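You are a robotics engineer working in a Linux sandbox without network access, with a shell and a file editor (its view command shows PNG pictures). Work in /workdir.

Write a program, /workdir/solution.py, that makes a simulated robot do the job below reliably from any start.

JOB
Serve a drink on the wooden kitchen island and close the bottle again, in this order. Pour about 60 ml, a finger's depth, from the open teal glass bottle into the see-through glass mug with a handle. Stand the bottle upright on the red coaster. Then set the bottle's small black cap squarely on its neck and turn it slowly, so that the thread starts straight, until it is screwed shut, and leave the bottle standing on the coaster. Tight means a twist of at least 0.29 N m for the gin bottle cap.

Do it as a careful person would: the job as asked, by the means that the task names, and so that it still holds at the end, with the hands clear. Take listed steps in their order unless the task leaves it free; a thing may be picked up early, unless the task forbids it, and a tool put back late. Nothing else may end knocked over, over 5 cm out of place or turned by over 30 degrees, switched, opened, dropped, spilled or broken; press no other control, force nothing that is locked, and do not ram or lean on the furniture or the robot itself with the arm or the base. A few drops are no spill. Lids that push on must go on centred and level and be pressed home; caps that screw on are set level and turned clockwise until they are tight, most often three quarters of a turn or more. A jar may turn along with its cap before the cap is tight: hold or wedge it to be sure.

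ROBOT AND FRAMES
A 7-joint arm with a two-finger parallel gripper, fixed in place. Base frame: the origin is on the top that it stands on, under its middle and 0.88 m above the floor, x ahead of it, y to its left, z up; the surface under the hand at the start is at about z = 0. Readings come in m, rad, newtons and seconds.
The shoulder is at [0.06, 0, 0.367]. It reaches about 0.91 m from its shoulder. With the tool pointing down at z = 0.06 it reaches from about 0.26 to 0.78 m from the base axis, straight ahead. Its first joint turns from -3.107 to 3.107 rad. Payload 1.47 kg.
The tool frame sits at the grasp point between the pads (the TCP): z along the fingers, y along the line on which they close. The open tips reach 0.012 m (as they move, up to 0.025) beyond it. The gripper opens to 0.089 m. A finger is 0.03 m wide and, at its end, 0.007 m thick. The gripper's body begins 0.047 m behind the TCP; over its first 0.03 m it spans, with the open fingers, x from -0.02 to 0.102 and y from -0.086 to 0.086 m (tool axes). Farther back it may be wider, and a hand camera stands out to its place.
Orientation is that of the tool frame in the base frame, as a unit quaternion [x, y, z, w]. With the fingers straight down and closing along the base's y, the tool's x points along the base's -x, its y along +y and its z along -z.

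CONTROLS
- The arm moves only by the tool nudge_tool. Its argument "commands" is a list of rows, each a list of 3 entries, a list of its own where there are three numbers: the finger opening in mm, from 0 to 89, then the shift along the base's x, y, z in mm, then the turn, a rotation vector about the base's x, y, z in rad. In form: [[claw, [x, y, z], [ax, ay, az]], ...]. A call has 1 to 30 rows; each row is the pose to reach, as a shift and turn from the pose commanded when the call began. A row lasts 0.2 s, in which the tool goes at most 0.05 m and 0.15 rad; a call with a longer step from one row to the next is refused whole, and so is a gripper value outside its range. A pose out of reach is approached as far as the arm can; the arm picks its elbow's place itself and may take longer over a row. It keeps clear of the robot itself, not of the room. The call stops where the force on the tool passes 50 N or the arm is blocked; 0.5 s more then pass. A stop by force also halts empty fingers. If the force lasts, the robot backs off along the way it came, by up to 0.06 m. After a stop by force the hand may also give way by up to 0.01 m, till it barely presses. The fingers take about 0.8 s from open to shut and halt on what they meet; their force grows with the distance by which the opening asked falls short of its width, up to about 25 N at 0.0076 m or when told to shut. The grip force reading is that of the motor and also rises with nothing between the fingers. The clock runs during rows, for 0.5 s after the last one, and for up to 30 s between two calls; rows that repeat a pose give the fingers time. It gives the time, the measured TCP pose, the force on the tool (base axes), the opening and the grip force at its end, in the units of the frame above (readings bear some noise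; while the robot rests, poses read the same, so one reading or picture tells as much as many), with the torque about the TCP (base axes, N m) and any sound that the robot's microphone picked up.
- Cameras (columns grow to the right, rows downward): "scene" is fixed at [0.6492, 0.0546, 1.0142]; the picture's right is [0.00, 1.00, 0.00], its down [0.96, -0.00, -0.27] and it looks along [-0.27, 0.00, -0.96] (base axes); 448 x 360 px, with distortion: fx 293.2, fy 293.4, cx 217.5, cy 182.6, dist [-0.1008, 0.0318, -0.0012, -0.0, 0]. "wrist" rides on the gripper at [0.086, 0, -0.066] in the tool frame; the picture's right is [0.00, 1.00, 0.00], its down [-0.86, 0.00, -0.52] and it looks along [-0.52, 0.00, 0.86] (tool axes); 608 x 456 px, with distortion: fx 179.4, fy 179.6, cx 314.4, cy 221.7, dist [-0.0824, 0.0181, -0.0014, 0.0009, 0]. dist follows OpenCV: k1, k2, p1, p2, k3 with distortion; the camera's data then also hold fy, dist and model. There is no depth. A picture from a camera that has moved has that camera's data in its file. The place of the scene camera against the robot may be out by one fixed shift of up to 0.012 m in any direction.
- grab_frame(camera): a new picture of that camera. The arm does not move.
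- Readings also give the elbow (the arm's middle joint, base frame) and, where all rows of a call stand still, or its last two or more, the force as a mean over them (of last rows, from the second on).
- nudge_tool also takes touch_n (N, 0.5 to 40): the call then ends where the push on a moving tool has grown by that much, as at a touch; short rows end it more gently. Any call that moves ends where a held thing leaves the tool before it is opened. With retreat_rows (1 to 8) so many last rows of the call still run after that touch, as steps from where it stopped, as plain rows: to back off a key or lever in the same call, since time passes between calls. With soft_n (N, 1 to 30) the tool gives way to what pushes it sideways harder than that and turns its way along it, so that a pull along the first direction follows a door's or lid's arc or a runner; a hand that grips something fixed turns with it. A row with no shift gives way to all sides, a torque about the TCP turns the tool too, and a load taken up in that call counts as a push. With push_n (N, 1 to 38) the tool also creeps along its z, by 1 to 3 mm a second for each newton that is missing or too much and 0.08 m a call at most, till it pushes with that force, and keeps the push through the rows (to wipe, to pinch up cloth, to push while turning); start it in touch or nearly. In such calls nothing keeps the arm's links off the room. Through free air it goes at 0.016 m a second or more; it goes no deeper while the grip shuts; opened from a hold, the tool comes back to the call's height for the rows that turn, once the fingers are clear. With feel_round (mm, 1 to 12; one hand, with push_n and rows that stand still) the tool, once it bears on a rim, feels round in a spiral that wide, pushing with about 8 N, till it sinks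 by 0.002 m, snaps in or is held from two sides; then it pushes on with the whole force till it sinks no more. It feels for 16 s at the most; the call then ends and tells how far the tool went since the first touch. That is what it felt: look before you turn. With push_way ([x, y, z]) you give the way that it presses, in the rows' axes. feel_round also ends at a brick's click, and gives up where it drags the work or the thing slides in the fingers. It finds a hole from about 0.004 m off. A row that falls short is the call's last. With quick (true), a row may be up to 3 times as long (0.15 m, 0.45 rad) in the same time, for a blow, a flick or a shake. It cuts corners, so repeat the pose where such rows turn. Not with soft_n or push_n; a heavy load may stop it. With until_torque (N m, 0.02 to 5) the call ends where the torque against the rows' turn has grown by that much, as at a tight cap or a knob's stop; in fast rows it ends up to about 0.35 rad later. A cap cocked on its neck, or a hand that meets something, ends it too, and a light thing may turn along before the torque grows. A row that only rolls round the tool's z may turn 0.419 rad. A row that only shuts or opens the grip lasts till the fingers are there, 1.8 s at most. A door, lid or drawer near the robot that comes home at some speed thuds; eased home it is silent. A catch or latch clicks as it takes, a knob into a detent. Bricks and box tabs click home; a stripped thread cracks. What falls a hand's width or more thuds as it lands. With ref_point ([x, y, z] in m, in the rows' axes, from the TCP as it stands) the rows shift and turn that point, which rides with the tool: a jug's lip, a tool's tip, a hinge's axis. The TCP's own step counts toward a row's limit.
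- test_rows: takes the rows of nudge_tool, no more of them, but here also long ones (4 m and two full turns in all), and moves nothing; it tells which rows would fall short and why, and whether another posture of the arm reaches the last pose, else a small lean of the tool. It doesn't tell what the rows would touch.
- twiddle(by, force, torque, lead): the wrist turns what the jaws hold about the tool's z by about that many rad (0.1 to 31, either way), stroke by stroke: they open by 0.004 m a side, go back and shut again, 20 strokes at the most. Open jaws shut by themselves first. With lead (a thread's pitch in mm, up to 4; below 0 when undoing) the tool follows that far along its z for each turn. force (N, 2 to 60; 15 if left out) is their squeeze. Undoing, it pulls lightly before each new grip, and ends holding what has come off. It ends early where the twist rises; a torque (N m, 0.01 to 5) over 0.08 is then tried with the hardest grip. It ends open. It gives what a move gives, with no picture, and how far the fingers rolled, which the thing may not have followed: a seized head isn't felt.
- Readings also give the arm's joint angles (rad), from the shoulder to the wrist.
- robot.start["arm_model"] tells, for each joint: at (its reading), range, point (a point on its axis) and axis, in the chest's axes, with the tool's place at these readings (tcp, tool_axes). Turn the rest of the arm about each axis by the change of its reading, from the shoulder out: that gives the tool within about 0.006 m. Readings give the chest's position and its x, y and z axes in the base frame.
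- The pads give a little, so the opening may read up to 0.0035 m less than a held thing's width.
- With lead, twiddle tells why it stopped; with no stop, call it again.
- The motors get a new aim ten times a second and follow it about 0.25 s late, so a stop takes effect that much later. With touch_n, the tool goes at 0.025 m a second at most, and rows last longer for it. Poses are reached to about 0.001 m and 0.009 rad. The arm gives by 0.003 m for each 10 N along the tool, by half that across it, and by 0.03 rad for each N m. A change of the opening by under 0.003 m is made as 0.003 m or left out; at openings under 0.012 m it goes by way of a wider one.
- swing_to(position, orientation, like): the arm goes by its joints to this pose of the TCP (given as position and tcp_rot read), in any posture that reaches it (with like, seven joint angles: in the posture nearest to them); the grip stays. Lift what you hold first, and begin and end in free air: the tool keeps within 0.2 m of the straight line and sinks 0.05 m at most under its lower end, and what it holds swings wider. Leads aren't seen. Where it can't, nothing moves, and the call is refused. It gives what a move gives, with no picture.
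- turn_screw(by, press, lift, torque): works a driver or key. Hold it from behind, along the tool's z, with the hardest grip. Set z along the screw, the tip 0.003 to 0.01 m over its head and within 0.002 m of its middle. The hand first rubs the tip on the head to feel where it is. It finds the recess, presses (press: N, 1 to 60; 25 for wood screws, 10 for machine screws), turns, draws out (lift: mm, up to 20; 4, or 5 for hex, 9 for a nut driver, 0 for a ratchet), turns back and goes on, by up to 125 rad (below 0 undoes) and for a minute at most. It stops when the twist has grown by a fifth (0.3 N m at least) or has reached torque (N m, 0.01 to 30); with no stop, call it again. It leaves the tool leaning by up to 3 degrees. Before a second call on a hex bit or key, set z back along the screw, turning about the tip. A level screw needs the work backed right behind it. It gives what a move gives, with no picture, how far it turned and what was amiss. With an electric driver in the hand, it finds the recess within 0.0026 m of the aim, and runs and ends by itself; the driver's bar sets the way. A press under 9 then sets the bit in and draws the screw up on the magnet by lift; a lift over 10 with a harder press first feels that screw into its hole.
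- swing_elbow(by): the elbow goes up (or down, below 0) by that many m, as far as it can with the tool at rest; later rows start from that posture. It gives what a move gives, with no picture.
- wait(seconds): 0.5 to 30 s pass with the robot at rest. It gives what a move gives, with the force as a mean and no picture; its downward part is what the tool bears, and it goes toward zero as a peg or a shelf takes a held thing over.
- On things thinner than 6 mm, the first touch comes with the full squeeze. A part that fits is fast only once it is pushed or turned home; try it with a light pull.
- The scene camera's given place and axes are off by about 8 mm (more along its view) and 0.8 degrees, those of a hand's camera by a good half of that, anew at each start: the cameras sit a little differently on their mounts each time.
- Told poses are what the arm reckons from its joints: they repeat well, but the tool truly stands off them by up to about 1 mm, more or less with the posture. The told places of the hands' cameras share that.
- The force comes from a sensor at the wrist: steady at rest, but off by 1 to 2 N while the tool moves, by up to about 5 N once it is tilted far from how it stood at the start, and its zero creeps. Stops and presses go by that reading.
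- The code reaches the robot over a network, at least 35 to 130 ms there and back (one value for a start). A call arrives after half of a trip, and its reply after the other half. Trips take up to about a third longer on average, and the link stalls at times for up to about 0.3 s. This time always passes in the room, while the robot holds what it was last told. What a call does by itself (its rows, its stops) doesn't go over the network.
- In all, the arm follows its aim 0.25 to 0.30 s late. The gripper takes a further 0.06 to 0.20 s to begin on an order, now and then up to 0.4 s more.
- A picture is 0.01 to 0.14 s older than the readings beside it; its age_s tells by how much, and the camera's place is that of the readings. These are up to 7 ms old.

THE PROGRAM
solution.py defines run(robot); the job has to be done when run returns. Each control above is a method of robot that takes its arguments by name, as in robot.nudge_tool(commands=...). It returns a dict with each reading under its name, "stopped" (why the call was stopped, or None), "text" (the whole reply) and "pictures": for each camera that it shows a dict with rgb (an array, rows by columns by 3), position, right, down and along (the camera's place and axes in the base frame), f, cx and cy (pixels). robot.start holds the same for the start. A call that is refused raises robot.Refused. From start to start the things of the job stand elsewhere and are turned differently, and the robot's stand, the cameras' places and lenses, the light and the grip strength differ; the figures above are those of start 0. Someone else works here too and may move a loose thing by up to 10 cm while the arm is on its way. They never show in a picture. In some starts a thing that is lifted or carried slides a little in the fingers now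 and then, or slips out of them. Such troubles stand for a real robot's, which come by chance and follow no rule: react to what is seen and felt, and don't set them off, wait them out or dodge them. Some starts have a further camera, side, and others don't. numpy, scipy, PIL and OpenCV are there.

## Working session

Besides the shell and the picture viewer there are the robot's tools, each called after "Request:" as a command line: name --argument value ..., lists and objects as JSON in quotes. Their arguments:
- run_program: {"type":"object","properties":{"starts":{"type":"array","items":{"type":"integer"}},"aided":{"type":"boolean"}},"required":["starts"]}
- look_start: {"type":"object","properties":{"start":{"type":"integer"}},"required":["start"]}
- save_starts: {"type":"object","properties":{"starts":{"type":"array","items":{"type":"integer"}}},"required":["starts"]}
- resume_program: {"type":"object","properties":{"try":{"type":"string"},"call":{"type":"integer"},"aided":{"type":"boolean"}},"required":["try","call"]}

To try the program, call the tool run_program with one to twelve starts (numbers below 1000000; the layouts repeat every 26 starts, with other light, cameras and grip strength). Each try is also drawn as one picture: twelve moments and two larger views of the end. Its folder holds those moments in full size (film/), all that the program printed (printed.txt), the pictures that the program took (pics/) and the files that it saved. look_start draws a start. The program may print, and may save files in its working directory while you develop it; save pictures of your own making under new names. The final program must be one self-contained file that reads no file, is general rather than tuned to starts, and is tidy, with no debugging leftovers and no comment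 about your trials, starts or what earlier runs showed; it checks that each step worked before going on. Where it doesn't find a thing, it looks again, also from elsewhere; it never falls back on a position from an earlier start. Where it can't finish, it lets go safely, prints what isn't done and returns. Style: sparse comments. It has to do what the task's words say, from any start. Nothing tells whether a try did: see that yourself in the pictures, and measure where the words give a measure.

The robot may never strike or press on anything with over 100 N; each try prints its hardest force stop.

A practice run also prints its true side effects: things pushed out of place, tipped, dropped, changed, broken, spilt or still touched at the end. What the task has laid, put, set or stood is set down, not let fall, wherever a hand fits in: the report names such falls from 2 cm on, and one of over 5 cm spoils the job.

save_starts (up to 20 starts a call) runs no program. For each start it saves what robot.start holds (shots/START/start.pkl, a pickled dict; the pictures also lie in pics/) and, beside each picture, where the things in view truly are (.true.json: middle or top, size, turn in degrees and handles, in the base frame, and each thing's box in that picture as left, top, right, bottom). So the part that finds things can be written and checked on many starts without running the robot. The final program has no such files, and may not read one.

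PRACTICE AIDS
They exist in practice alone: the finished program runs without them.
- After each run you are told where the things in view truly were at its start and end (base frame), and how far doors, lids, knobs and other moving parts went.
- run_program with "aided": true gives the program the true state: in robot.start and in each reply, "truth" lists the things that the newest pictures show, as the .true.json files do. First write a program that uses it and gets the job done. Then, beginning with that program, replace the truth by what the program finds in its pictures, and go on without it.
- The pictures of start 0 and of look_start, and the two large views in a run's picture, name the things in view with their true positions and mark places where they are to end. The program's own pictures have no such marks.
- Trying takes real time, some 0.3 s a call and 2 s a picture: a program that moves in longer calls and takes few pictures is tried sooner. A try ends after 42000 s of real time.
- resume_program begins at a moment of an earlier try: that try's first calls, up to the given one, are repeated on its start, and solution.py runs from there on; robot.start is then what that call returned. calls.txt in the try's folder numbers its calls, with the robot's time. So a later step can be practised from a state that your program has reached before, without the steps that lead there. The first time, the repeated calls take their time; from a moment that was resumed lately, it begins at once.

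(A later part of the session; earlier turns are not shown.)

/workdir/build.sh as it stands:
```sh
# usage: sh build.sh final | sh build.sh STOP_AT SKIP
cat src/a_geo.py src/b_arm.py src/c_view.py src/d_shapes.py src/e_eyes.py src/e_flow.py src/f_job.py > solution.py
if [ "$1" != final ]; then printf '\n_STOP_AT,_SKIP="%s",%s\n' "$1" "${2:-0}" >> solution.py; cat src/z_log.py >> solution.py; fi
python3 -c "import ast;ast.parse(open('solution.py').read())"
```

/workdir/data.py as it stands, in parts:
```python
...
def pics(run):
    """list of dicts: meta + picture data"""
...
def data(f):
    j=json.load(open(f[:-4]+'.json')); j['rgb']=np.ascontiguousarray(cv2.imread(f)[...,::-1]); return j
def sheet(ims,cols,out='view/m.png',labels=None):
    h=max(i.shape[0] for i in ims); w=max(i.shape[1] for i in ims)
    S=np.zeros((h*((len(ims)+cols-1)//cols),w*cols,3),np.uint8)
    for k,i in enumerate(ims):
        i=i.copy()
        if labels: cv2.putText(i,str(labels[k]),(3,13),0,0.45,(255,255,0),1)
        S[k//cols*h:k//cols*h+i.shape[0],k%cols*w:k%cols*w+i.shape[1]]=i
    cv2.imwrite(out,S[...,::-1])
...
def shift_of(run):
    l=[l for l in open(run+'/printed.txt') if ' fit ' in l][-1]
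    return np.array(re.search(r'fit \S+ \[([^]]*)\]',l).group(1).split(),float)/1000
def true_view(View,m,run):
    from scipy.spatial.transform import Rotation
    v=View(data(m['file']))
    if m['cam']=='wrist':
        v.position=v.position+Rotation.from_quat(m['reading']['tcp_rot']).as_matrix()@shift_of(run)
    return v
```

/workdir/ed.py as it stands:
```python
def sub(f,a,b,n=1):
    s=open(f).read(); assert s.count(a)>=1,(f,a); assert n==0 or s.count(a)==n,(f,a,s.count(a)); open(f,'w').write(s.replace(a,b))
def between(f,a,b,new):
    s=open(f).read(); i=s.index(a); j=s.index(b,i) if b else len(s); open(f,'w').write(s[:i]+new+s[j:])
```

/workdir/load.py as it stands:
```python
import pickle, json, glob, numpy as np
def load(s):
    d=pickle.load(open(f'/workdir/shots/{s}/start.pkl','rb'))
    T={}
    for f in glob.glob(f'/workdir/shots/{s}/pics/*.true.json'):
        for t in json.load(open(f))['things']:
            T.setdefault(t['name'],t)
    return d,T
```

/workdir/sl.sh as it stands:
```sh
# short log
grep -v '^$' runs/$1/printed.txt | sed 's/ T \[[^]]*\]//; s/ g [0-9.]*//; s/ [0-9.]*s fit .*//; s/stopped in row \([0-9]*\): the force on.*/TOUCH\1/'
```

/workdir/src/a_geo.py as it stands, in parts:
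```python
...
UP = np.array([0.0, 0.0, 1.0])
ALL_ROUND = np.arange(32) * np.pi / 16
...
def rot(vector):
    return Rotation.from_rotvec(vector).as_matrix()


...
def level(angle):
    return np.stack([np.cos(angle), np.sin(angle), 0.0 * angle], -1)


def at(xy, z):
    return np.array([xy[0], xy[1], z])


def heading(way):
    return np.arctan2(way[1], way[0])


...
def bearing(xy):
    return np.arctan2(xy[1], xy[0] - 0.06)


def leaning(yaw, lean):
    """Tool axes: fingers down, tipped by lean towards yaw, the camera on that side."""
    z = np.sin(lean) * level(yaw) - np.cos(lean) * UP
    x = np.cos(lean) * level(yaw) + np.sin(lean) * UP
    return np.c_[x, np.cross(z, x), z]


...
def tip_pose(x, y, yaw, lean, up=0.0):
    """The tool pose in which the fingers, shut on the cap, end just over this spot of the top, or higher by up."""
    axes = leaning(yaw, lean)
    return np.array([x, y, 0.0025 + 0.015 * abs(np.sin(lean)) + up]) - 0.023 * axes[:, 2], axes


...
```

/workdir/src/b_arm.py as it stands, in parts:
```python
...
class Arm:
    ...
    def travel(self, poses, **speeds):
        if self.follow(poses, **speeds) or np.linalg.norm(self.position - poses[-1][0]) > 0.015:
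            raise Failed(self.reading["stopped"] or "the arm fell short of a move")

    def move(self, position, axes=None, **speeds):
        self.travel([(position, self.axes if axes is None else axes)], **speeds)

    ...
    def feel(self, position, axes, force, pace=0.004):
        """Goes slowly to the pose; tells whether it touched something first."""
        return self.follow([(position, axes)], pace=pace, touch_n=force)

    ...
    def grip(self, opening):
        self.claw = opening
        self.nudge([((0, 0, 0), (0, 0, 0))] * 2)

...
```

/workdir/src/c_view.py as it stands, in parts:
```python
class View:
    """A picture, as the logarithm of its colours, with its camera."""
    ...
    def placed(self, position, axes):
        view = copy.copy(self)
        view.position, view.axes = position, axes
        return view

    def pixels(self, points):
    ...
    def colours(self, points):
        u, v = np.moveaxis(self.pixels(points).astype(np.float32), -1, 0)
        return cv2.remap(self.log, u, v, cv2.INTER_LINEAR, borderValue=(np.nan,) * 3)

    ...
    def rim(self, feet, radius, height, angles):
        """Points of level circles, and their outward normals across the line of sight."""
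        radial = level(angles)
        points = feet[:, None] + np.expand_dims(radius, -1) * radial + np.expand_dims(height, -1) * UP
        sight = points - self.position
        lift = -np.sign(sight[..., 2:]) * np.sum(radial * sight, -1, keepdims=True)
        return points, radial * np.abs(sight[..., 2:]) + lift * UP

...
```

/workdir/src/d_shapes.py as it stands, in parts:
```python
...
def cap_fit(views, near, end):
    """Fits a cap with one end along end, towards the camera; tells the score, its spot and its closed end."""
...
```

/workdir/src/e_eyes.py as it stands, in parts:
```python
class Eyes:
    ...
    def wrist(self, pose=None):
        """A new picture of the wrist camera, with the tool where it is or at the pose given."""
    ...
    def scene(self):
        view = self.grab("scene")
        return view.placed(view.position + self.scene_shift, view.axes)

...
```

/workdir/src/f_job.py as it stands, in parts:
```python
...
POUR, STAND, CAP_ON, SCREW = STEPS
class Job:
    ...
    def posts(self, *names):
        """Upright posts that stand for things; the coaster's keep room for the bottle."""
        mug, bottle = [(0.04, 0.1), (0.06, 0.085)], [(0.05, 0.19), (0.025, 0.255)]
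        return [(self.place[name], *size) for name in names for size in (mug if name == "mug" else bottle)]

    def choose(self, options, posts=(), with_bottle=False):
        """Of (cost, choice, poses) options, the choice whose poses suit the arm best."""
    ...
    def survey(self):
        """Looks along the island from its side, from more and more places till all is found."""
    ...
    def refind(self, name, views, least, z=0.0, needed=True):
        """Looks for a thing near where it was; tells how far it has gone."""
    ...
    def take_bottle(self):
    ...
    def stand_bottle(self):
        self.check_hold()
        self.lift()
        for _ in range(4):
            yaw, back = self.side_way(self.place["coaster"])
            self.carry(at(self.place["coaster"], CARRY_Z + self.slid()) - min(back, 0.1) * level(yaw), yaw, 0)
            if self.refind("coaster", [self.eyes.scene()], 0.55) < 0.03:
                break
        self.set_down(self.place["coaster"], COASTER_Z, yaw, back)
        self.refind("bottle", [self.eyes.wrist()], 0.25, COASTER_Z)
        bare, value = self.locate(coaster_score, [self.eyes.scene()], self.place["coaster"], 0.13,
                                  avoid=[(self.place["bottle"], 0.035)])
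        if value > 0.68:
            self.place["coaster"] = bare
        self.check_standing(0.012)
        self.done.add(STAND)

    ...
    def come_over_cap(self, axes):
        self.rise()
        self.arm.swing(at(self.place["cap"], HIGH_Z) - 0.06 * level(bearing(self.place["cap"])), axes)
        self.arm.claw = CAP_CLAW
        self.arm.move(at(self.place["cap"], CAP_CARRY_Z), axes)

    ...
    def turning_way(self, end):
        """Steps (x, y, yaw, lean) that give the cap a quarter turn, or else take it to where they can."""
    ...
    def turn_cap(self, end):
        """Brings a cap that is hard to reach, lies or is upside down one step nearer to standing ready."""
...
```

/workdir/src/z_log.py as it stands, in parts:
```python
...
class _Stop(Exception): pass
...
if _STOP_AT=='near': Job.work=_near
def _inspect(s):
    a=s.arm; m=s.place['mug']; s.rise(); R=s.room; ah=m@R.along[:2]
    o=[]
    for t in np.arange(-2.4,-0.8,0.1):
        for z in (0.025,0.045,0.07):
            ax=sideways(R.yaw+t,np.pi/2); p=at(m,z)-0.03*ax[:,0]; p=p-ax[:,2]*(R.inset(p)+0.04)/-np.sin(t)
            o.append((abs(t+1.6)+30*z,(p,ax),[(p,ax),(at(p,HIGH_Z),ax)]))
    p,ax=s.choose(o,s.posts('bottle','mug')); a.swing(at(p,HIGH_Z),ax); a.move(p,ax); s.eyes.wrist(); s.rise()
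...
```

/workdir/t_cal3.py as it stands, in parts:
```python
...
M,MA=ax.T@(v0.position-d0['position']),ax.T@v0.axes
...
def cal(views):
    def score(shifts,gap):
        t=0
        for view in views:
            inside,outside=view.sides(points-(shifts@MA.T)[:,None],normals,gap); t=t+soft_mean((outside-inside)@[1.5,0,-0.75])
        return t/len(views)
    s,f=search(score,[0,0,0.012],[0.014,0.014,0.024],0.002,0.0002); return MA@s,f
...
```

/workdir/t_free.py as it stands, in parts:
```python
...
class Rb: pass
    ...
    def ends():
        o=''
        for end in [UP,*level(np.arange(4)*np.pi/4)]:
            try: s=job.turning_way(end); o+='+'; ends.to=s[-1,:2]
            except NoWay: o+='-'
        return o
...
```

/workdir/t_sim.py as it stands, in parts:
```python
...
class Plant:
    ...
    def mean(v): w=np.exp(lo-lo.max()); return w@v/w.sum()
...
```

```bash
cd /workdir && sh sl.sh 030_start66 | grep -E '> end|> up|Trouble|free_cap|PUT' | cut -c1-130 | sed 's/  > //' | paste -sd' ' | sed 's/up /\nup /g' | cut -c1-200 | head -40; echo; sh sl.sh 030_start64 | grep -vE '^ #' | cut -c1-120 | sed -n '14,60p'
```

```text
up 77.06 lying 55.81 end [0. 0. 1.] [0.771  0.0324] ([0.77, 0.03, 0.012], 0.0, 0) Trouble: stopped in row 10: the held thing left the tool; the commanded pose is now the measured one 
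up 88.75 lying 69.04 end [-0. -0. -1.] [ 0.7297 -0.026 ] ([0.727, -0.029, 0.012], -54.0, 180) == free_cap Trouble: stopped in row 5: the held thing left the tool; the commanded pose is now the measure
up 84.06 lying 65.83 end [-0. -0. -1.] [ 0.7285 -0.0266] ([0.727, -0.029, 0.012], -54.0, 180) == free_cap 
up 83.18 lying 63.87 end [-0. -0. -1.] [ 0.7293 -0.0269] ([0.727, -0.029, 0.012], -54.0, 180) Trouble: stopped in row 9: the held thing left the tool; the commanded pose is now the measured one 
up 79.95 lying 62.69 end [-0. -0. -1.] [ 0.7242 -0.0183] ([0.723, -0.02, 0.012], -42.0, 180) Trouble: stopped in row 11: the held thing left the tool; the commanded pose is now the measured one 
up 87.22 lying 68.31 end [-0. -0. -1.] [0.7174 0.0017] ([0.715, 0.001, 0.012], -24.0, 180) 
up 83.17 lying 68.53 end [-0. -0. -1.] [0.672  0.0315] ([0.673, 0.029, 0.012], -24.0, 180) 
up 64.96 lying 77.08 end [-0.2   0.98  0.  ] [0.6693 0.0362] ([0.67, 0.033, 0.017], 13.0, 90) end [ 0.2  -0.98 -0.  ] [0.6688 0.0345] ([0.67, 0.033, 0.017], 13.0, 90) end [ 0.2  -0.98 -0.  ] [0.67  0.
up 68.79 lying 80.01 end [ 0.2  -0.98 -0.  ] [0.6717 0.0341] ([0.672, 0.031, 0.017], 12.0, 90) end [ 0.2  -0.98 -0.  ] [0.6729 0.0293] ([0.672, 0.031, 0.017], 12.0, 90) 
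up 66.17 lying 78.74 end [-0.2   0.98  0.  ] [0.6704 0.0391] ([0.671, 0.036, 0.017], 13.0, 90) end [ 0.2  -0.98 -0.  ] [0.6704 0.0367] ([0.671, 0.036, 0.017], 13.0, 90) end [ 0.2  -0.98 -0.  ] [0.6716
up 63.66 lying 73.11 end [-0.2   0.98  0.  ] [0.6688 0.0402] ([0.67, 0.038, 0.017], 12.0, 90) end [ 0.2  -0.98 -0.  ] [0.6688 0.0397] ([0.67, 0.038, 0.017], 12.0, 90) end [-0.2   0.98  0.  ] [0.6693 0
up 70.58 lying 83.88 end [ 0.2  -0.98 -0.  ] [0.6728 0.026 ] ([0.673, 0.023, 0.017], 13.0, 90) end [ 0.2  -0.98 -0.  ] [0.674  0.0208] ([0.673, 0.023, 0.017], 13.0, 90) Trouble: the cap does not stand
up 69.01 lying 81.43 end [ 0.2  -0.98 -0.  ] [0.6715 0.0325] ([0.672, 0.03, 0.017], 12.0, 90) end [ 0.2  -0.98 -0.  ] [0.6722 0.0276] ([0.672, 0.03, 0.017], 12.0, 90) 
up 65.46 lying 76.23 end [-0.2   0.98  0.  ] [0.6701 0.0394] ([0.671, 0.036, 0.017], 12.0, 90) end [ 0.2  -0.98 -0.  ] [0.6713 0.0332] ([0.671, 0.036, 0.017], 12.0, 90) end [ 0.2  -0.98 -0.  ] [0.6713
up 63.95 lying 76.18 end [-0.2   0.98  0.  ] [0.6686 0.0368] ([0.669, 0.034, 0.017], 13.0, 90) 
up 63.46 lying 75.99 end [-0.2   0.98  0.  ] [0.6707 0.0312] ([0.671, 0.029, 0.017], -167.0, 90) end [ 0.2  -0.98 -0.  ] [0.6703 0.0296] ([0.671, 0.029, 0.017], -167.0, 90) end [-0.2   0.98  0.  ] [0.
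up 61.24 lying 73.79 end [-0.2   0.98  0.  ] [0.6724 0.0312] ([0.673, 0.029, 0.017], -167.0, 90) end [ 0.2  -0.98 -0.  ] [0.6719 0.03  ] ([0.673, 0.029, 0.017], -167.0, 90) end [-0.2   0.98  0.  ] [0.
up 64.15 lying 78.80 end [-0.2   0.98  0.  ] [0.6713 0.0333] ([0.672, 0.031, 0.017], -167.0, 90) end [ 0.2  -0.98 -0.  ] [0.6713 0.0316] ([0.672, 0.031, 0.017], -167.0, 90) end [-0.2   0.98  0.  ] [0.
up 66.66 lying 81.59 end [-0.2   0.98  0.  ] [0.6706 0.0345] ([0.671, 0.032, 0.017], -167.0, 90) end [ 0.2  -0.98 -0.  ] [0.6699 0.0336] ([0.671, 0.032, 0.017], -167.0, 90) end [-0.2   0.98  0.  ] [0.
up 60.58 lying 72.09 end [-0.2   0.98  0.  ] [0.67   0.0371] ([0.67, 0.035, 0.017], -166.0, 90) end [-0.2   0.98  0.  ] [0.67   0.0364] ([0.67, 0.035, 0.017], -166.0, 90) 
up 63.75 lying 74.84 end [-0.2   0.98  0.  ] [0.6758 0.0852] ([0.677, 0.083, 0.017], -169.0, 90) end [-0.2   0.98  0.  ] [0.6763 0.0845] ([0.677, 0.083, 0.017], -169.0, 90) 
up 64.78 lying 79.27 end [-0.2   0.98  0.  ] [0.6768 0.0826] ([0.678, 0.08, 0.017], -169.0, 90) end [-0.2   0.98  0.  ] [0.6773 0.0814] ([0.678, 0.08, 0.017], -169.0, 90) 
up 63.15 lying 77.77 end [-0.2   0.98  0.  ] [0.6767 0.0814] ([0.678, 0.079, 0.017], -169.0, 90) end [-0.2   0.98  0.  ] [0.6772 0.0807] ([0.678, 0.079, 0.017], -169.0, 90) 
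up 68.77 lying 82.45 end [-0.2   0.98  0.  ] [0.6769 0.0791] ([0.678, 0.076, 0.017], -169.0, 90) end [-0.2   0.98  0.  ] [0.6776 0.0779] ([0.678, 0.076, 0.017], -169.0, 90) 
up 62.17 lying 75.00 end [-0.2   0.98  0.  ] [0.6771 0.0758] ([0.678, 0.073, 0.017], -169.0, 90) end [-0.2   0.98  0.  ] [0.6771 0.0751] ([0.678, 0.073, 0.017], -169.0, 90) 
up 65.59 lying 79.71 end [-0.2   0.98  0.  ] [0.6772 0.0734] ([0.678, 0.071, 0.017], -169.0, 90) end [-0.2   0.98  0.  ] [0.6768 0.0734] ([0.678, 0.071, 0.017], -169.0, 90) Trouble: the cap does not s
up 66.15 lying 82.18 end [-0.2   0.98  0.  ] [0.6779 0.0711] ([0.678, 0.068, 0.017], -169.0, 90) end [-0.2   0.98  0.  ] [0.6779 0.0699] ([0.678, 0.068, 0.017], -169.0, 90) 
up 63.86 lying 75.55 end [-0.2   0.98  0.  ] [0.6792 0.0683] ([0.68, 0.066, 0.017], -169.0, 90) end [-0.2   0.98  0.  ] [0.6792 0.0676] ([0.68, 0.066, 0.017], -169.0, 90) 
up 64.91 lying 78.80 end [-0.2   0.98  0.  ] [0.6794 0.0652] ([0.68, 0.063, 0.017], -169.0, 90) end [ 0.2  -0.98 -0.  ] [0.6794 0.0631] ([0.68, 0.063, 0.017], -169.0, 90) end [-0.2   0.98  0.  ] [0.68
up 90.02 lying 68.25 end [-0. -0. -1.] [0.6774 0.0734] ([0.678, 0.071, 0.012], -157.0, 180) 
up 71.07 lying 84.65 end [-0.2   0.98  0.  ] [0.6739 0.0785] ([0.675, 0.075, 0.017], -168.0, 90) end [-0.2   0.98  0.  ] [0.6743 0.0778] ([0.675, 0.075, 0.017], -168.0, 90) 
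up 70.78 lying 84.16 end [-0.2   0.98  0.  ] [0.6766 0.0861] ([0.677, 0.083, 0.017], -169.0, 90) end [ 0.2  -0.98 -0.  ] [0.6771 0.0849] ([0.677, 0.083, 0.017], -169.0, 90) end [ 0.2  -0.98 -0.  ] [0.
up 78.46 lying 56.75 end [0. 0. 1.] [0.6752 0.0941] ([0.676, 0.092, 0.012], 162.0, 0) PUT [ 0.57849897 -0.03578689] 
up 58.46 lying 38.50 end [0. 0. 1.] [ 0.5781 -0.0376] ([0.579, -0.035, 0.012], 20.0, 0) 
up 70.13 lying 56.46 end [0. 0. 1.] [0.6367 0.0989] ([0.634, 0.098, 0.012], 71.0, 0)

PUT [ 0.59644486 -0.0353515 ]
== survey
  > survey coaster [ 0.5097 -0.0473] 0.87 [0.92 0.9  0.78] err [5.7 2.7]
  > survey coaster [ 0.5087 -0.0509] 0.82 [0.83] err [ 4.7 -0.9]
  > survey bottle [0.515  0.1089] 0.52 [0.41 0.04 0.54 0.62] err [9.  2.9]
  > survey cap [ 0.6007 -0.0333] 0.70 [0.7  0.77 0.44 0.62] err [4.7 3.7]
  > survey mug [0.375  0.0711] 0.75 [0.58 0.89 0.53 0.78] err [ 5.7 -0.3]
== take_bottle
  > <genexpr> bottle [0.51   0.1047] 0.74 [0.74] err [ 4.  -1.3]
  > <genexpr> mug [0.377  0.0711] 0.81 [0.81] err [ 7.7 -0.3]
  > take_bottle bottle [0.508  0.1065] 0.61 [0.61] err [2.  0.5]
  > take_bottle bottle [0.5068 0.1075] 0.51 [0.51] err [0.8 1.5]
  > ring [99.5 -0.   1.1]
  > ring [99.5 -0.   1.3]
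== stand_bottle
  > ring [99.5 -0.   1.1]
  > stand_bottle coaster [ 0.5109 -0.0701] 0.62 [0.62] err [  6.9 -20.1]
  > ring [99.5 -0.   1.4]
  > ring [99.6 -0.   1.8]
  > stand_bottle bottle [ 0.5101 -0.0731] 0.65 [0.65] err [ 0.1 -1.1]
  >coaster [ 0.5094 -0.0065] 0.42 [0.42] err [ 5.4 43.5]
== take_cap
  > sight_cap cap [ 0.5987 -0.0371] 0.72 [0.72] err [ 2.7 -0.1]
  > sight_cap cap [ 0.5967 -0.0359] 0.64 [0.64] err [0.7 1.1]
  > up 50.43 lying 31.15
  > end [0. 0. 1.] [ 0.5974 -0.0364] ([0.596, -0.037, 0.012], -35.0, 0)
== turn_cap
  > sight_cap cap [0.67  0.098] 0.68 [0.68] err [0. 6.]
  > sight_cap cap [0.67  0.096] 0.59 [0.59] err [0. 4.]
  > up 69.93 lying 55.45
  > end [0. 0. 1.] [0.6705 0.0965] ([0.67, 0.092, 0.012], -12.0, 0)
  >cap [0.6694 0.0954] 0.52 [0.58] err [-0.6  3.4]
== set_cap
  > find_neck bottle [ 0.5093 -0.0671] 0.53 [0.53] err [-0.7  4.9]
  > set_cap neck [ 0.5094 -0.0687] 1.22 [1.23] err [-0.6  3.3]
  > contact [-21.   3.]
  > contact [-7. -2.]
  > contact [13.  5.]
  > contact [ 4. -6.]
== screw_cap
  > find_top bottle [ 0.5113 -0.067 ] 0.49 [0.49] err [2.3 4. ]
== tighten
  > find_top bottle [ 0.5109 -0.0694] 0.46 [0.46] err [-0.1  2.6]
```

```bash
cd /workdir && python3 t_cal2.py 030_start64 | head -8; grep -o 'fit 0 .*' runs/030_start64/printed.txt | uniq; cat > t_hol.py <<'E'
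for f in 'a_geo b_arm c_view d_shapes e_eyes e_flow f_job'.split(): exec(open('src/%s.py'%f).read())
import data as D, glob, os, pickle
S=[]
for run in sorted(glob.glob('runs/0[12]*')+glob.glob('runs/030*')):
    if not os.path.exists(run+'/meta.pkl'): continue
    try: M=D.pics(run); D.shift_of(run)
    except Exception: continue
    for m in M:
        K=m['truth'].get('gin bottle cap')
        if m['cam']!='wrist' or not K or K['centre'][2]>0.02: continue
        if not any(n in m['stack'] for n in ('take_cap','turn_cap','sight_cap')): continue
        p=np.array(m['reading']['position'])
        if p[2]>0.12 or np.linalg.norm(p[:2]-K['centre'][:2])>0.04: continue
        if K['tilt']==0 and p[2]<0.04: continue
        S.append((run,m))
pickle.dump(S,open('/tmp/hol.pkl','wb'))
import collections; print(collections.Counter((r[5:],m['truth']['gin bottle cap']['tilt']) for r,m in S if m['truth']['gin bottle cap']['tilt']))
ims=[];lab=[]
for run,m in [s for s in S if '030_start66' in s[0]][4:34]:
    K=m['truth']['gin bottle cap']; v=D.true_view(View,m,run); u=v.pixels(np.array(K['centre'])); s=90/(0.035*180/np.linalg.norm(v.position-K['centre']))
    im=cv2.warpAffine(D.data(m['file'])['rgb'],np.float32([[s,0,80-s*u[0]],[0,s,80-s*u[1]]]),(160,160)); ims.append(((im/255.)**0.55*255).astype(np.uint8)); lab.append('%d y%d t%d'%(m['n'],K['yaw'],K['tilt']))
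D.sheet(ims,6,labels=lab)
E
python3 t_hol.py
```

```text
030_start64
fit 0 [-0.1 -1.2  0.2]
fit 0 [ 0.1 -1.5 -0.2]
Counter({('030_start66', 90): 57, ('019_start43', 180): 10, ('030_start66', 180): 7, ('019_start32', 180): 6, ('020_start11', 90): 4, ('020_start11', 12): 4, ('019_start32', 90): 3, ('020_start2', 180): 2, ('026_start60', 180): 2, ('026_start60', 90): 2, ('020_start11', 180): 1})Traceback (most recent call last):
  File "/workdir/t_cal2.py", line 11, in <module>
    e.calibrate(View(D.data(f)).placed(M,MA)); print('  ',f[-13:],'%.2f'%e.finger_fit,e.wrist_shift*1000,'cam',MA.T@e.wrist_shift*1000)
    ~~~~~~~~~~~^^^^^^^^^^^^^^^^^^^^^^^^^^^^^^
TypeError: Eyes.calibrate() takes 1 positional argument but 2 were given
```

View /workdir/view/m.png

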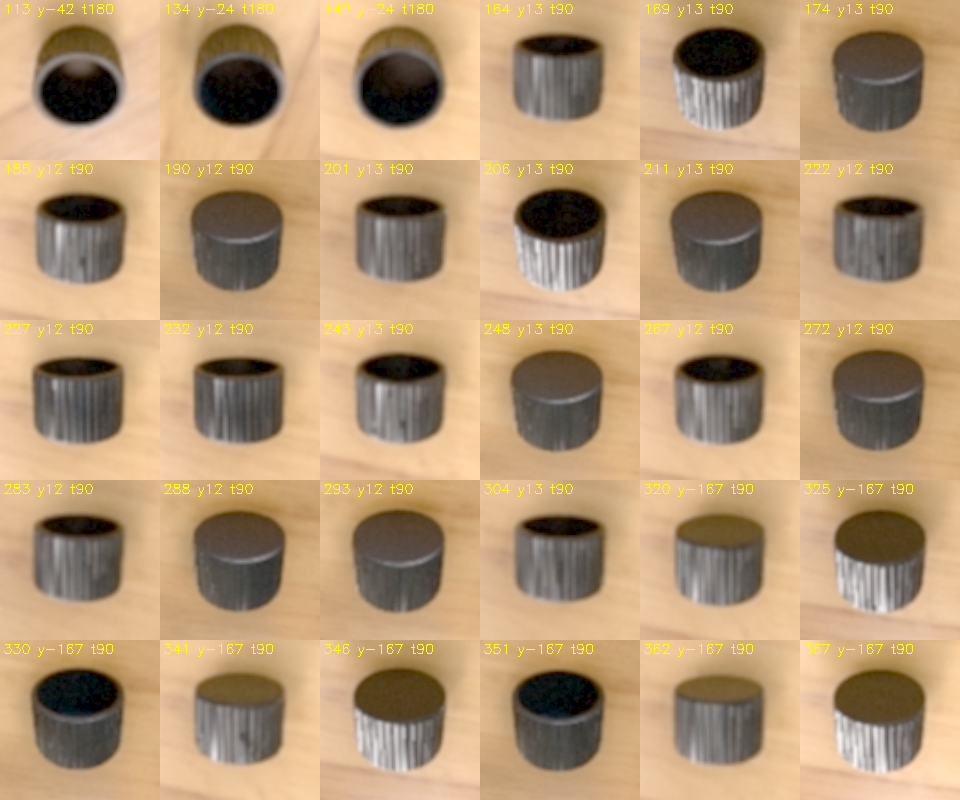

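```bash
cd /workdir && python3 - <<'E'
from ed import *
sub('src/z_log.py',"def _inspect(s):",'''def _ends(s):
    s.survey(); a=s.arm; E=s.eyes; out=[]; rng=np.random.default_rng(int(a.robot.start['pictures']['scene']['rgb'].sum()))
    s.done.add(POUR); s.take_bottle(); s.stand_bottle(); a.claw=66
    def shoot(end,ways):
        for yaw,lean,z in ways:
            try: ax=leaning(yaw,lean); s.choose([(0,1,[(at(s.place['cap'],h),ax) for h in (z,0.31)])],s.posts('bottle','mug'))
            except NoWay: continue
            s.come_over_cap(ax); a.move(at(s.place['cap'],z),ax); v=E.wrist()
            s.place['cap']=np.array(a.robot.T['gin bottle cap']['centre'][:2])
            out.append(dict(view=dict(vars(v)),end=end,truth=a.robot.T['gin bottle cap'],lean=lean,z=z)); _pk.dump(out,open('ends.pkl','wb'))
    def K(): return a.robot.T['gin bottle cap']
    Job.cap_end=lambda s,v,l:l[0]
    shoot(UP,[(bearing(s.place['cap']),0.0,0.09),(bearing(s.place['cap']),0.35,0.09)])
    for _ in range(3):
        st=s.turning_way(-UP); s.turn_cap(-UP)
        if st[0,3]<0: break
        shoot(UP,[(bearing(s.place['cap']),0.0,0.09)])
    y=st[-1,2]; end=-level(y)
    shoot(end,[(y,0,0.09),(y+np.pi,0,0.09),(y,-0.45,0.06),(y+np.pi,-0.45,0.06),(bearing(s.place['cap']),0,0.09)])
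    y2=y+rng.uniform(1.0,2.2); to=s.place['cap']; s.come_over_cap(leaning(y,0)); a.move(*tip_pose(*to,y,0,0.03)); a.feel(*tip_pose(*to,y,0),4); a.grip(0)
    a.travel([tip_pose(*to,k,0,0.02) for k in np.linspace(y,y2,5)]); a.feel(*tip_pose(*to,y2,0,-0.005),3); a.grip(66); end=-level(y2)
    shoot(end,[(y2,0,0.09),(y2-np.pi,0,0.09),(y2,-0.45,0.06),(y2-np.pi,-0.45,0.06),(y2,0.35,0.09)])
    for _ in range(3):
        st=s.turning_way(-end); s.turn_cap(-end)
        if st[0,3]<0: break
        end=rot(UP*(st[-1,2]-st[0,2]))@end
    shoot(-UP,[(bearing(s.place['cap']),0.0,0.09),(bearing(s.place['cap']),0.35,0.09)])
    raise _Stop()
if _STOP_AT=='ends': Job.work=_ends
def _inspect(s):''')
sub('src/f_job.py','''            if self.refind("coaster", [self.eyes.scene()], 0.55) < 0.03:''','''            if self.refind("coaster", [self.eyes.scene()], 0.72, needed=False) < 0.03:''')
E
sh build.sh ends 1; cat > t_cal2.py <<'E'
exec(open('t_cal3.py').read().split('seen=set()')[0])
for run in sys.argv[1:]:
    print(run)
    for f in sorted(glob.glob('runs/%s/pics/*wrist.png'%run))[1:16]:
        s,fit=cal([View(D.data(f)).placed(M,MA)]); print('  ',f[-13:],'%.2f'%fit,s*1000)
E
python3 t_cal2.py 030_start64
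```

```text
030_start64
   001_wrist.png 0.49 [-0.8  0.   0.3]
   005_wrist.png 0.27 [-2.2 -0.1 -0.2]
   007_wrist.png 0.18 [-15.1   3.5  -0.6]
   012_wrist.png 0.24 [10.8  2.  15.2]
   014_wrist.png 0.25 [ -0.4 -11.5  -6.6]
   018_wrist.png 0.23 [ -0.9 -11.5  -6.5]
   031_wrist.png 0.35 [-0.8 -0.4 -0. ]
   034_wrist.png 0.27 [-2.2 -0.2 -0.2]
   036_wrist.png 0.17 [-11.    0.2  -0.8]
   041_wrist.png 0.37 [-0.3 -0.  -0.1]
   043_wrist.png 0.43 [-0.3  0.1 -0.2]
   048_wrist.png 0.39 [ 2.9 -2.  -6.9]
   050_wrist.png 0.39 [ 2.5 -2.1 -6.5]
   051_wrist.png 0.40 [ 2.5 -2.2 -6.6]
   056_wrist.png 0.34 [-2.5 -4.1 -3.3]
```

Request:
run_program --starts '[67,68,69,70,71,72,73,74]' --aided true

```text
start 67: the program ran to its end; ended at 288 s after 170 calls; force stops 0; side effects: none; picture: runs/031_start67/film.png
truly, at the start (base frame, m): gin bottle middle [0.492, -0.399, 0.122], turned 76.0 degrees; glass mug middle [0.206, -0.062, 0.05], turned -65.0 degrees; coaster middle [0.29, -0.205, 0.003], turned -49.0 degrees
truly, at the end (base frame, m): gin bottle middle [0.294, -0.202, 0.128], turned 35.0 degrees; glass mug middle [0.206, -0.062, 0.05], turned -65.0 degrees; coaster middle [0.29, -0.205, 0.003], turned -49.0 degrees; gin bottle cap middle [0.534, -0.407, 0.012], turned -76.0 degrees; teaspoon middle [0.325, -0.58, 0.004], turned 40.0 degrees; fork middle [0.35, -0.633, 0.002], turned 47.0 degrees; cream jug middle [0.26, -0.504, 0.045], turned 45.0 degrees; batter jug middle [0.423, -0.709, 0.055], turned 45.0 degrees; strawberry middle [0.185, -0.384, 0.015], turned -150.0 degrees; strawberry middle [0.154, -0.428, 0.016], turned -65.0 degrees; strawberry middle [0.152, -0.379, 0.016], turned -23.0 degrees; punnet middle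 [0.142, -0.382, 0.015], turned -45.0 degrees; strawberry middle [0.13, -0.327, 0.015], turned -48.0 degrees; strawberry middle [0.122, -0.398, 0.017], turned -58.0 degrees; strawberry middle [0.098, -0.366, 0.017], turned -44.0 degrees; side plate middle [0.57, -0.845, 0.011], turned -45.0 degrees
truly, parts that move: mixer whisk turns from 0 (shut) to 360 (open) degrees: -0 at the start, -0 to -0 on the way, -0 at the end

start 68: the program ran to its end; ended at 252 s after 140 calls; force stops 0; side effects: none; picture: runs/031_start68/film.png
truly, at the start (base frame, m): gin bottle middle [0.69, 0.111, 0.122], turned -90.0 degrees; glass mug middle [0.241, 0.063, 0.05], turned -150.0 degrees; coaster middle [0.638, -0.025, 0.003], turned -66.0 degrees; milk jug middle [0.26, -0.162, 0.065], turned 90.0 degrees; blender lid middle [0.35, -0.45, 0.3], turned 180.0 degrees; strawberry middle [0.373, -0.139, 0.015], turned -3.0 degrees; strawberry middle [0.425, -0.161, 0.016], turned 22.0 degrees; strawberry middle [0.452, -0.141, 0.015], turned -105.0 degrees; strawberry middle [0.378, -0.189, 0.017], turned 1.0 degrees; strawberry middle [0.417, -0.195, 0.017], turned -13.0 degrees; punnet middle [0.42, -0.17, 0.015], turned 0.0 degrees; strawberry middle [0.461, -0.194, 0.016], turned -20.0 degrees; blender jug middle [0.325, -0.45, 0.203], turned -180.0 degrees; cream jug middle [0.59, -0.173, 0.045], turned 90.0 degrees
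truly, at the end (base frame, m): gin bottle middle [0.639, -0.024, 0.128], turned -107.0 degrees; coaster middle [0.638, -0.025, 0.003], turned -66.0 degrees; gin bottle cap middle [0.467, 0.107, 0.012], turned 31.0 degrees; strawberry middle [0.452, -0.141, 0.015], turned -105.0 degrees; strawberry middle [0.373, -0.139, 0.015], turned -3.0 degrees; strawberry middle [0.425, -0.161, 0.016], turned 22.0 degrees; punnet middle [0.42, -0.17, 0.015], turned 0.0 degrees; strawberry middle [0.461, -0.194, 0.016], turned -20.0 degrees; cream jug middle [0.59, -0.173, 0.045], turned 90.0 degrees; strawberry middle [0.417, -0.195, 0.017], turned -13.0 degrees; strawberry middle [0.378, -0.189, 0.017], turned 1.0 degrees; milk jug middle [0.26, -0.162, 0.065], turned 90.0 degrees; teaspoon middle [0.69, -0.18, 0.004], turned 85.0 degrees; fork middle [0.745, -0.2, 0.002], turned 92.0 degrees
truly, parts that move: mixer whisk turns from 0 (shut) to 360 (open) degrees: -0 at the start, -0 to -0 on the way, -0 at the end

start 69: the program ran to its end; ended at 253 s after 138 calls; force stops 0; side effects: none; picture: runs/031_start69/film.png
truly, at the start (base frame, m): gin bottle middle [0.636, 0.017, 0.122], turned -73.0 degrees; glass mug middle [0.251, 0.049, 0.05], turned 142.0 degrees; coaster middle [0.408, -0.034, 0.003], turned 116.0 degrees
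truly, at the end (base frame, m): gin bottle middle [0.409, -0.023, 0.128], turned -113.0 degrees; coaster middle [0.408, -0.034, 0.003], turned 116.0 degrees; gin bottle cap middle [0.668, 0.091, 0.012], turned -33.0 degrees; teaspoon middle [0.64, -0.18, 0.004], turned 85.0 degrees; fork middle [0.695, -0.2, 0.002], turned 92.0 degrees; cream jug middle [0.54, -0.173, 0.045], turned 90.0 degrees; batter jug middle [0.8, -0.203, 0.055], turned 90.0 degrees; strawberry middle [0.402, -0.141, 0.015], turned -105.0 degrees; strawberry middle [0.411, -0.194, 0.016], turned -20.0 degrees; strawberry middle [0.375, -0.161, 0.016], turned 22.0 degrees; punnet middle [0.37, -0.17, 0.015], turned 0.0 degrees; strawberry middle [0.367, -0.195, 0.017], turned -13.0 degrees; strawberry middle [0.323, -0.139, 0.015], turned -3.0 degrees; side plate middle [1.0, -0.195, 0.011], turned 0.0 degrees; strawberry middle [0.328, -0.189, 0.017], turned 1.0 degrees
truly, parts that move: mixer whisk turns from 0 (shut) to 360 (open) degrees: -0 at the start, -0 to -0 on the way, -0 at the end; blender speed dial turns from 0 (shut) to 120 (open) degrees: 0 at the start, 0 to 0 on the way, 0 at the end

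start 70: the program ran to its end; ended at 231 s after 132 calls; force stops 0; side effects: none; picture: runs/031_start70/film.png
truly, at the start (base frame, m): gin bottle middle [0.681, -0.041, 0.122], turned 63.0 degrees; glass mug middle [0.236, 0.116, 0.05], turned -172.0 degrees; coaster middle [0.523, -0.024, 0.003], turned 10.0 degrees
truly, at the end (base frame, m): gin bottle middle [0.523, -0.019, 0.128], turned 51.0 degrees; glass mug middle [0.236, 0.116, 0.05], turned -172.0 degrees; coaster middle [0.523, -0.024, 0.003], turned 10.0 degrees; gin bottle cap middle [0.668, 0.101, 0.012], turned -16.0 degrees; teaspoon middle [0.69, -0.18, 0.004], turned 85.0 degrees; cream jug middle [0.59, -0.173, 0.045], turned 90.0 degrees; fork middle [0.745, -0.2, 0.002], turned 92.0 degrees; strawberry middle [0.452, -0.141, 0.015], turned -105.0 degrees; batter jug middle [0.85, -0.203, 0.055], turned 90.0 degrees; strawberry middle [0.425, -0.161, 0.016], turned 22.0 degrees; strawberry middle [0.461, -0.194, 0.016], turned -20.0 degrees; punnet middle [0.42, -0.17, 0.015], turned 0.0 degrees; strawberry middle [0.373, -0.139, 0.015], turned -3.0 degrees; strawberry middle [0.417, -0.195, 0.017], turned -13.0 degrees; strawberry middle [0.378, -0.189, 0.017], turned 1.0 degrees
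truly, parts that move: mixer whisk turns from 0 (shut) to 360 (open) degrees: -0 at the start, -0 to -0 on the way, -0 at the end; mixer head turns from 0 (shut) to 52 (open) degrees: -0 at the start, -0 to -0 on the way, -0 at the end

start 71: the program ran to its end; ended at 302 s after 183 calls; force stops 0; side effects: none; picture: runs/031_start71/film.png
truly, at the start (base frame, m): gin bottle middle [0.637, 0.037, 0.122], turned -63.0 degrees; glass mug middle [0.305, 0.102, 0.05], turned -27.0 degrees; coaster middle [0.369, -0.049, 0.003], turned 97.0 degrees; blender lid middle [0.35, -0.45, 0.3], turned 180.0 degrees; blender jug middle [0.325, -0.45, 0.203], turned -180.0 degrees; milk jug middle [0.26, -0.162, 0.065], turned 90.0 degrees; strawberry middle [0.452, -0.141, 0.015], turned -105.0 degrees; strawberry middle [0.425, -0.161, 0.016], turned 22.0 degrees; strawberry middle [0.373, -0.139, 0.015], turned -3.0 degrees; strawberry middle [0.417, -0.195, 0.017], turned -13.0 degrees; strawberry middle [0.461, -0.194, 0.016], turned -20.0 degrees; cream jug middle [0.59, -0.173, 0.045], turned 90.0 degrees
truly, at the end (base frame, m): gin bottle middle [0.37, -0.053, 0.128], turned -120.0 degrees; glass mug middle [0.305, 0.102, 0.05], turned -27.0 degrees; coaster middle [0.369, -0.049, 0.003], turned 97.0 degrees; gin bottle cap middle [0.669, 0.081, 0.012], turned -30.0 degrees; teaspoon middle [0.69, -0.18, 0.004], turned 85.0 degrees; cream jug middle [0.59, -0.173, 0.045], turned 90.0 degrees; fork middle [0.745, -0.2, 0.002], turned 92.0 degrees; strawberry middle [0.452, -0.141, 0.015], turned -105.0 degrees; batter jug middle [0.85, -0.203, 0.055], turned 90.0 degrees; strawberry middle [0.425, -0.161, 0.016], turned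 22.0 degrees; strawberry middle [0.461, -0.194, 0.016], turned -20.0 degrees; punnet middle [0.42, -0.17, 0.015], turned 0.0 degrees; strawberry middle [0.373, -0.139, 0.015], turned -3.0 degrees; strawberry middle [0.417, -0.195, 0.017], turned -13.0 degrees; strawberry middle [0.378, -0.189, 0.017], turned 1.0 degrees
truly, parts that move: mixer whisk turns from 0 (shut) to 360 (open) degrees: -0 at the start, -0 to -0 on the way, -0 at the end; blender speed dial turns from 0 (shut) to 120 (open) degrees: 0 at the start, 0 to 0 on the way, 0 at the end

start 72: the program ran to its end; ended at 248 s after 152 calls; force stops 0; side effects: none; picture: runs/031_start72/film.png
truly, at the start (base frame, m): gin bottle middle [0.584, -0.629, 0.122], turned 135.0 degrees; glass mug middle [0.157, -0.181, 0.05], turned 13.0 degrees; coaster middle [0.371, -0.264, 0.003], turned 77.0 degrees; strawberry middle [0.22, -0.419, 0.015], turned -150.0 degrees; strawberry middle [0.187, -0.414, 0.016], turned -23.0 degrees; cream jug middle [0.295, -0.539, 0.045], turned 45.0 degrees; strawberry middle [0.165, -0.362, 0.015], turned -48.0 degrees; punnet middle [0.177, -0.417, 0.015], turned -45.0 degrees; strawberry middle [0.189, -0.463, 0.016], turned -65.0 degrees; strawberry middle [0.157, -0.433, 0.017], turned -58.0 degrees; milk jug middle [0.069, -0.299, 0.065], turned 45.0 degrees; strawberry middle [0.134, -0.401, 0.017], turned -44.0 degrees
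truly, at the end (base frame, m): gin bottle middle [0.371, -0.264, 0.128], turned 93.0 degrees; glass mug middle [0.157, -0.181, 0.05], turned 13.0 degrees; coaster middle [0.371, -0.264, 0.003], turned 77.0 degrees; gin bottle cap middle [0.541, -0.401, 0.012], turned -75.0 degrees; teaspoon middle [0.361, -0.615, 0.004], turned 40.0 degrees; cream jug middle [0.295, -0.539, 0.045], turned 45.0 degrees; fork middle [0.385, -0.668, 0.002], turned 47.0 degrees; strawberry middle [0.22, -0.419, 0.015], turned -150.0 degrees; batter jug middle [0.458, -0.744, 0.055], turned 45.0 degrees; strawberry middle [0.187, -0.414, 0.016], turned -23.0 degrees; strawberry middle [0.189, -0.463, 0.016], turned -65.0 degrees; punnet middle [0.177, -0.417, 0.015], turned -45.0 degrees; strawberry middle [0.165, -0.362, 0.015], turned -48.0 degrees; strawberry middle [0.157, -0.433, 0.017], turned -58.0 degrees; strawberry middle [0.134, -0.401, 0.017], turned -44.0 degrees
truly, parts that move: mixer whisk turns from 0 (shut) to 360 (open) degrees: -0 at the start, -0 to -0 on the way, -0 at the end; waffle iron switch turns from -7 (shut) to 7 (open) degrees: -7 at the start, -7 to -7 on the way, -7 at the end; waffle iron lid turns from 0 (shut) to 95 (open) degrees: -0 at the start, -0 to -0 on the way, -0 at the end; mixer head turns from 0 (shut) to 52 (open) degrees: -0 at the start, -0 to -0 on the way, -0 at the end

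start 73: the program ran to its end; ended at 232 s after 131 calls; force stops 0; side effects: none; picture: runs/031_start73/film.png
truly, at the start (base frame, m): gin bottle middle [0.765, 0.114, 0.122], turned 91.0 degrees; glass mug middle [0.236, -0.018, 0.05], turned -110.0 degrees; coaster middle [0.54, -0.038, 0.003], turned -68.0 degrees
truly, at the end (base frame, m): gin bottle middle [0.544, -0.039, 0.127], turned 57.0 degrees; glass mug middle [0.236, -0.018, 0.05], turned -110.0 degrees; coaster middle [0.54, -0.038, 0.003], turned -68.0 degrees; gin bottle cap middle [0.665, 0.099, 0.012], turned 1.0 degrees; teaspoon middle [0.69, -0.18, 0.004], turned 85.0 degrees; cream jug middle [0.59, -0.173, 0.045], turned 90.0 degrees; fork middle [0.745, -0.2, 0.002], turned 92.0 degrees; strawberry middle [0.452, -0.141, 0.015], turned -105.0 degrees; strawberry middle [0.425, -0.161, 0.016], turned 22.0 degrees; batter jug middle [0.85, -0.203, 0.055], turned 90.0 degrees; strawberry middle [0.461, -0.194, 0.016], turned -20.0 degrees; punnet middle [0.42, -0.17, 0.015], turned 0.0 degrees; strawberry middle [0.373, -0.139, 0.015], turned -3.0 degrees; strawberry middle [0.417, -0.195, 0.017], turned -13.0 degrees; strawberry middle [0.378, -0.189, 0.017], turned 1.0 degrees
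truly, parts that move: mixer whisk turns from 0 (shut) to 360 (open) degrees: -0 at the start, -0 to -0 on the way, -0 at the end

start 74: the program ran to its end; ended at 380 s after 218 calls; force stops 0; side effects: none; picture: runs/031_start74/film.png
truly, at the start (base frame, m): gin bottle middle [0.657, -0.036, 0.122], turned 24.0 degrees; glass mug middle [0.303, -0.019, 0.05], turned 103.0 degrees; coaster middle [0.489, 0.067, 0.003], turned -168.0 degrees
truly, at the end (base frame, m): gin bottle middle [0.494, 0.068, 0.128], turned 23.0 degrees; glass mug middle [0.303, -0.019, 0.05], turned 103.0 degrees; coaster middle [0.489, 0.067, 0.003], turned -168.0 degrees; gin bottle cap middle [0.672, 0.062, 0.012], turned -44.0 degrees; teaspoon middle [0.69, -0.18, 0.004], turned 85.0 degrees; cream jug middle [0.59, -0.173, 0.045], turned 90.0 degrees; fork middle [0.745, -0.2, 0.002], turned 92.0 degrees; strawberry middle [0.452, -0.141, 0.015], turned -105.0 degrees; batter jug middle [0.85, -0.203, 0.055], turned 90.0 degrees; strawberry middle [0.461, -0.194, 0.016], turned -20.0 degrees; strawberry middle [0.425, -0.161, 0.016], turned 22.0 degrees; punnet middle [0.42, -0.17, 0.015], turned 0.0 degrees; strawberry middle [0.417, -0.195, 0.017], turned -13.0 degrees; strawberry middle [0.373, -0.139, 0.015], turned -3.0 degrees; strawberry middle [0.378, -0.189, 0.017], turned 1.0 degrees; mixer whisk middle [0.69, -0.385, 0.084], turned to -0.0 degrees (shut 0.0, open 360.0)
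truly, parts that move: mixer whisk turns from 0 (shut) to 360 (open) degrees: -0 at the start, -0 to -0 on the way, -0 at the end
```

```bash
cd /workdir && cat > t_hol2.py <<'E'
for f in 'a_geo b_arm c_view d_shapes e_eyes e_flow f_job'.split(): exec(open('src/%s.py'%f).read())
import data as D, glob, os, pickle
S=[]
for f in sorted(glob.glob('runs/031*/ends.pkl')):
    for o in pickle.load(open(f,'rb')):
        v=View.__new__(View); vars(v).update(o['view']); K=o['truth']
        end={0:UP,180:-UP}.get(K['tilt'],o['end'] if not o['end'][2] else None)
        if end is None or (K['tilt'] not in (0,180) and abs(K['tilt']-90)>3): continue
        S.append((f[9:16],v,np.array(K['centre']),np.array(end,float)))
for run,m in pickle.load(open('/tmp/hol.pkl','rb')):
    K=m['truth']['gin bottle cap']
    if K['tilt'] in (0,180): end={0:UP,180:-UP}[K['tilt']]
    elif '030_start66' in run and m['n']<520: end=level(np.radians(K['yaw']-90))
    else: continue
    S.append((run[5:],D.true_view(View,m,run),np.array(K['centre']),end))
R=[]
for name,v,c,end in S:
    sight=v.position-c; line=end*np.sign(end@sight); hollow=line@end<0
    if line@sight/np.linalg.norm(sight)<0.25: continue
    _,spot,got=cap_fit([v],c[:2],line)
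    axes=np.eye(3) if line[2] else leaning(heading(line),np.pi/2)
    w=v.placed(v.position@axes,axes.T@v.axes); foot=((at(spot,0)+(0.012 if line[2] else 0.0175)*UP-0.012*line)@axes)[None]
    front=heading(w.position-foot[0])+np.linspace(-0.9,0.9,16)
    col=lambda r,h,a:w.colours(w.rim(foot,r,h,a)[0])[0]
    face=col(0.01,0.024,ALL_ROUND); rim=col(0.0162,0.024,front); flank=col(0.0175,0.012,front)
    wood=np.nanmedian(v.colours(v.rim(at(spot,0)[None],0.04,0,ALL_ROUND)[0])[0],0)
    u=v.pixels(c); s=60/(0.035*180/np.linalg.norm(sight))
    im=cv2.warpAffine(np.exp(v.log)-12,np.float32([[s,0,48-s*u[0]],[0,s,48-s*u[1]]]),(96,96))
    R.append(dict(name=name,up=bool(line[2]),hollow=hollow,face=face,rim=rim,flank=flank,wood=wood,old=got@line<0,im=((im.clip(0,255)/255)**0.55*255).astype(np.uint8),cos=line@sight/np.linalg.norm(sight)))
pickle.dump(R,open('/tmp/hol2.pkl','wb'))
E
python3 t_hol2.py; cat > t_hol3.py <<'E'
import pickle,numpy as np,data as D
np.set_printoptions(precision=2,suppress=True,linewidth=200)
R=pickle.load(open('/tmp/hol2.pkl','rb')); md=lambda a:np.median(a,0)
F={'old':lambda r:(md(r['rim'])+md(r['flank'])-2*md(r['face'])).mean(),
 'wood-face':lambda r:(r['wood']-md(r['face'])).mean(),
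 'wood-faceR':lambda r:(r['wood']-md(r['face']))[0],
 'face':lambda r:np.exp(md(r['face'])).mean()-12,
 'faceR/wood':lambda r:(np.exp(md(r['face']))[0]-12)/(np.exp(r['wood'][0])-12),
 'rim-face':lambda r:(md(r['rim'])-md(r['face'])).mean(),
 'rim-faceR':lambda r:(md(r['rim'])-md(r['face']))[0]}
for up in (True,False):
    for k,f in F.items():
        print('up' if up else 'lying',k,*[('hollow' if h else 'closed',len(v),np.percentile(v,[0,5,50,95,100])) for h in (0,1) for v in [[f(r) for r in R if r['up']==up and r['hollow']==h]]])
L=[r for r in R if not r['up'] and 'start66' not in r['name']]; L.sort(key=lambda r:r['hollow'])
D.sheet([r['im'] for r in L],13,labels=['%s %.2f'%('CH'[int(r['hollow'])],F['faceR/wood'](r)) for r in L])
E
python3 t_hol3.py
```

```text
up old ('closed', 81, array([-2.03, -1.1 , -0.52,  0.36,  1.02])) ('hollow', 42, array([1.4 , 1.63, 2.43, 2.94, 3.04]))
up wood-face ('closed', 81, array([0.17, 0.73, 1.01, 1.22, 1.37])) ('hollow', 42, array([1.99, 2.27, 2.45, 2.65, 2.67]))
up wood-faceR ('closed', 81, array([0.42, 0.92, 1.33, 1.59, 1.87])) ('hollow', 42, array([2.21, 2.37, 2.74, 2.99, 3.  ]))
up face ('closed', 81, array([ 17.73,  28.8 ,  50.52,  91.93, 140.22])) ('hollow', 42, array([0.21, 0.25, 1.57, 4.43, 6.99]))
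up faceR/wood ('closed', 81, array([0.1 , 0.14, 0.23, 0.37, 0.64])) ('hollow', 42, array([0.  , 0.  , 0.  , 0.03, 0.06]))
up rim-face ('closed', 81, array([-0.57, -0.38, -0.19,  0.11,  0.4 ])) ('hollow', 42, array([0.54, 0.85, 1.29, 1.98, 2.02]))
up rim-faceR ('closed', 81, array([-0.54, -0.29, -0.06,  0.3 ,  0.54])) ('hollow', 42, array([0.56, 0.99, 1.32, 2.09, 2.14]))
lying old ('closed', 59, array([-0.13, -0.02,  0.83,  3.18,  3.68])) ('hollow', 49, array([0.46, 1.85, 2.55, 3.7 , 4.1 ]))
lying wood-face ('closed', 59, array([1.  , 1.14, 1.4 , 1.75, 1.78])) ('hollow', 49, array([1.29, 1.9 , 2.3 , 2.55, 2.61]))
lying wood-faceR ('closed', 59, array([1.01, 1.02, 1.35, 1.59, 1.7 ])) ('hollow', 49, array([1.39, 2.14, 2.65, 2.81, 2.85]))
lying face ('closed', 59, array([15.44, 20.23, 30.75, 47.03, 50.22])) ('hollow', 49, array([ 0.43,  1.02,  3.26,  9.97, 34.18]))
lying faceR/wood ('closed', 59, array([0.14, 0.16, 0.22, 0.32, 0.33])) ('hollow', 49, array([0.  , 0.  , 0.02, 0.07, 0.21]))
lying rim-face ('closed', 59, array([-0.07, -0.06,  0.21,  1.31,  1.65])) ('hollow', 49, array([0.34, 0.7 , 1.13, 1.65, 1.88]))
lying rim-faceR ('closed', 59, array([-0.22, -0.19, -0.03,  0.88,  1.22])) ('hollow', 49, array([0.23, 0.63, 1.23, 1.75, 1.97]))
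```

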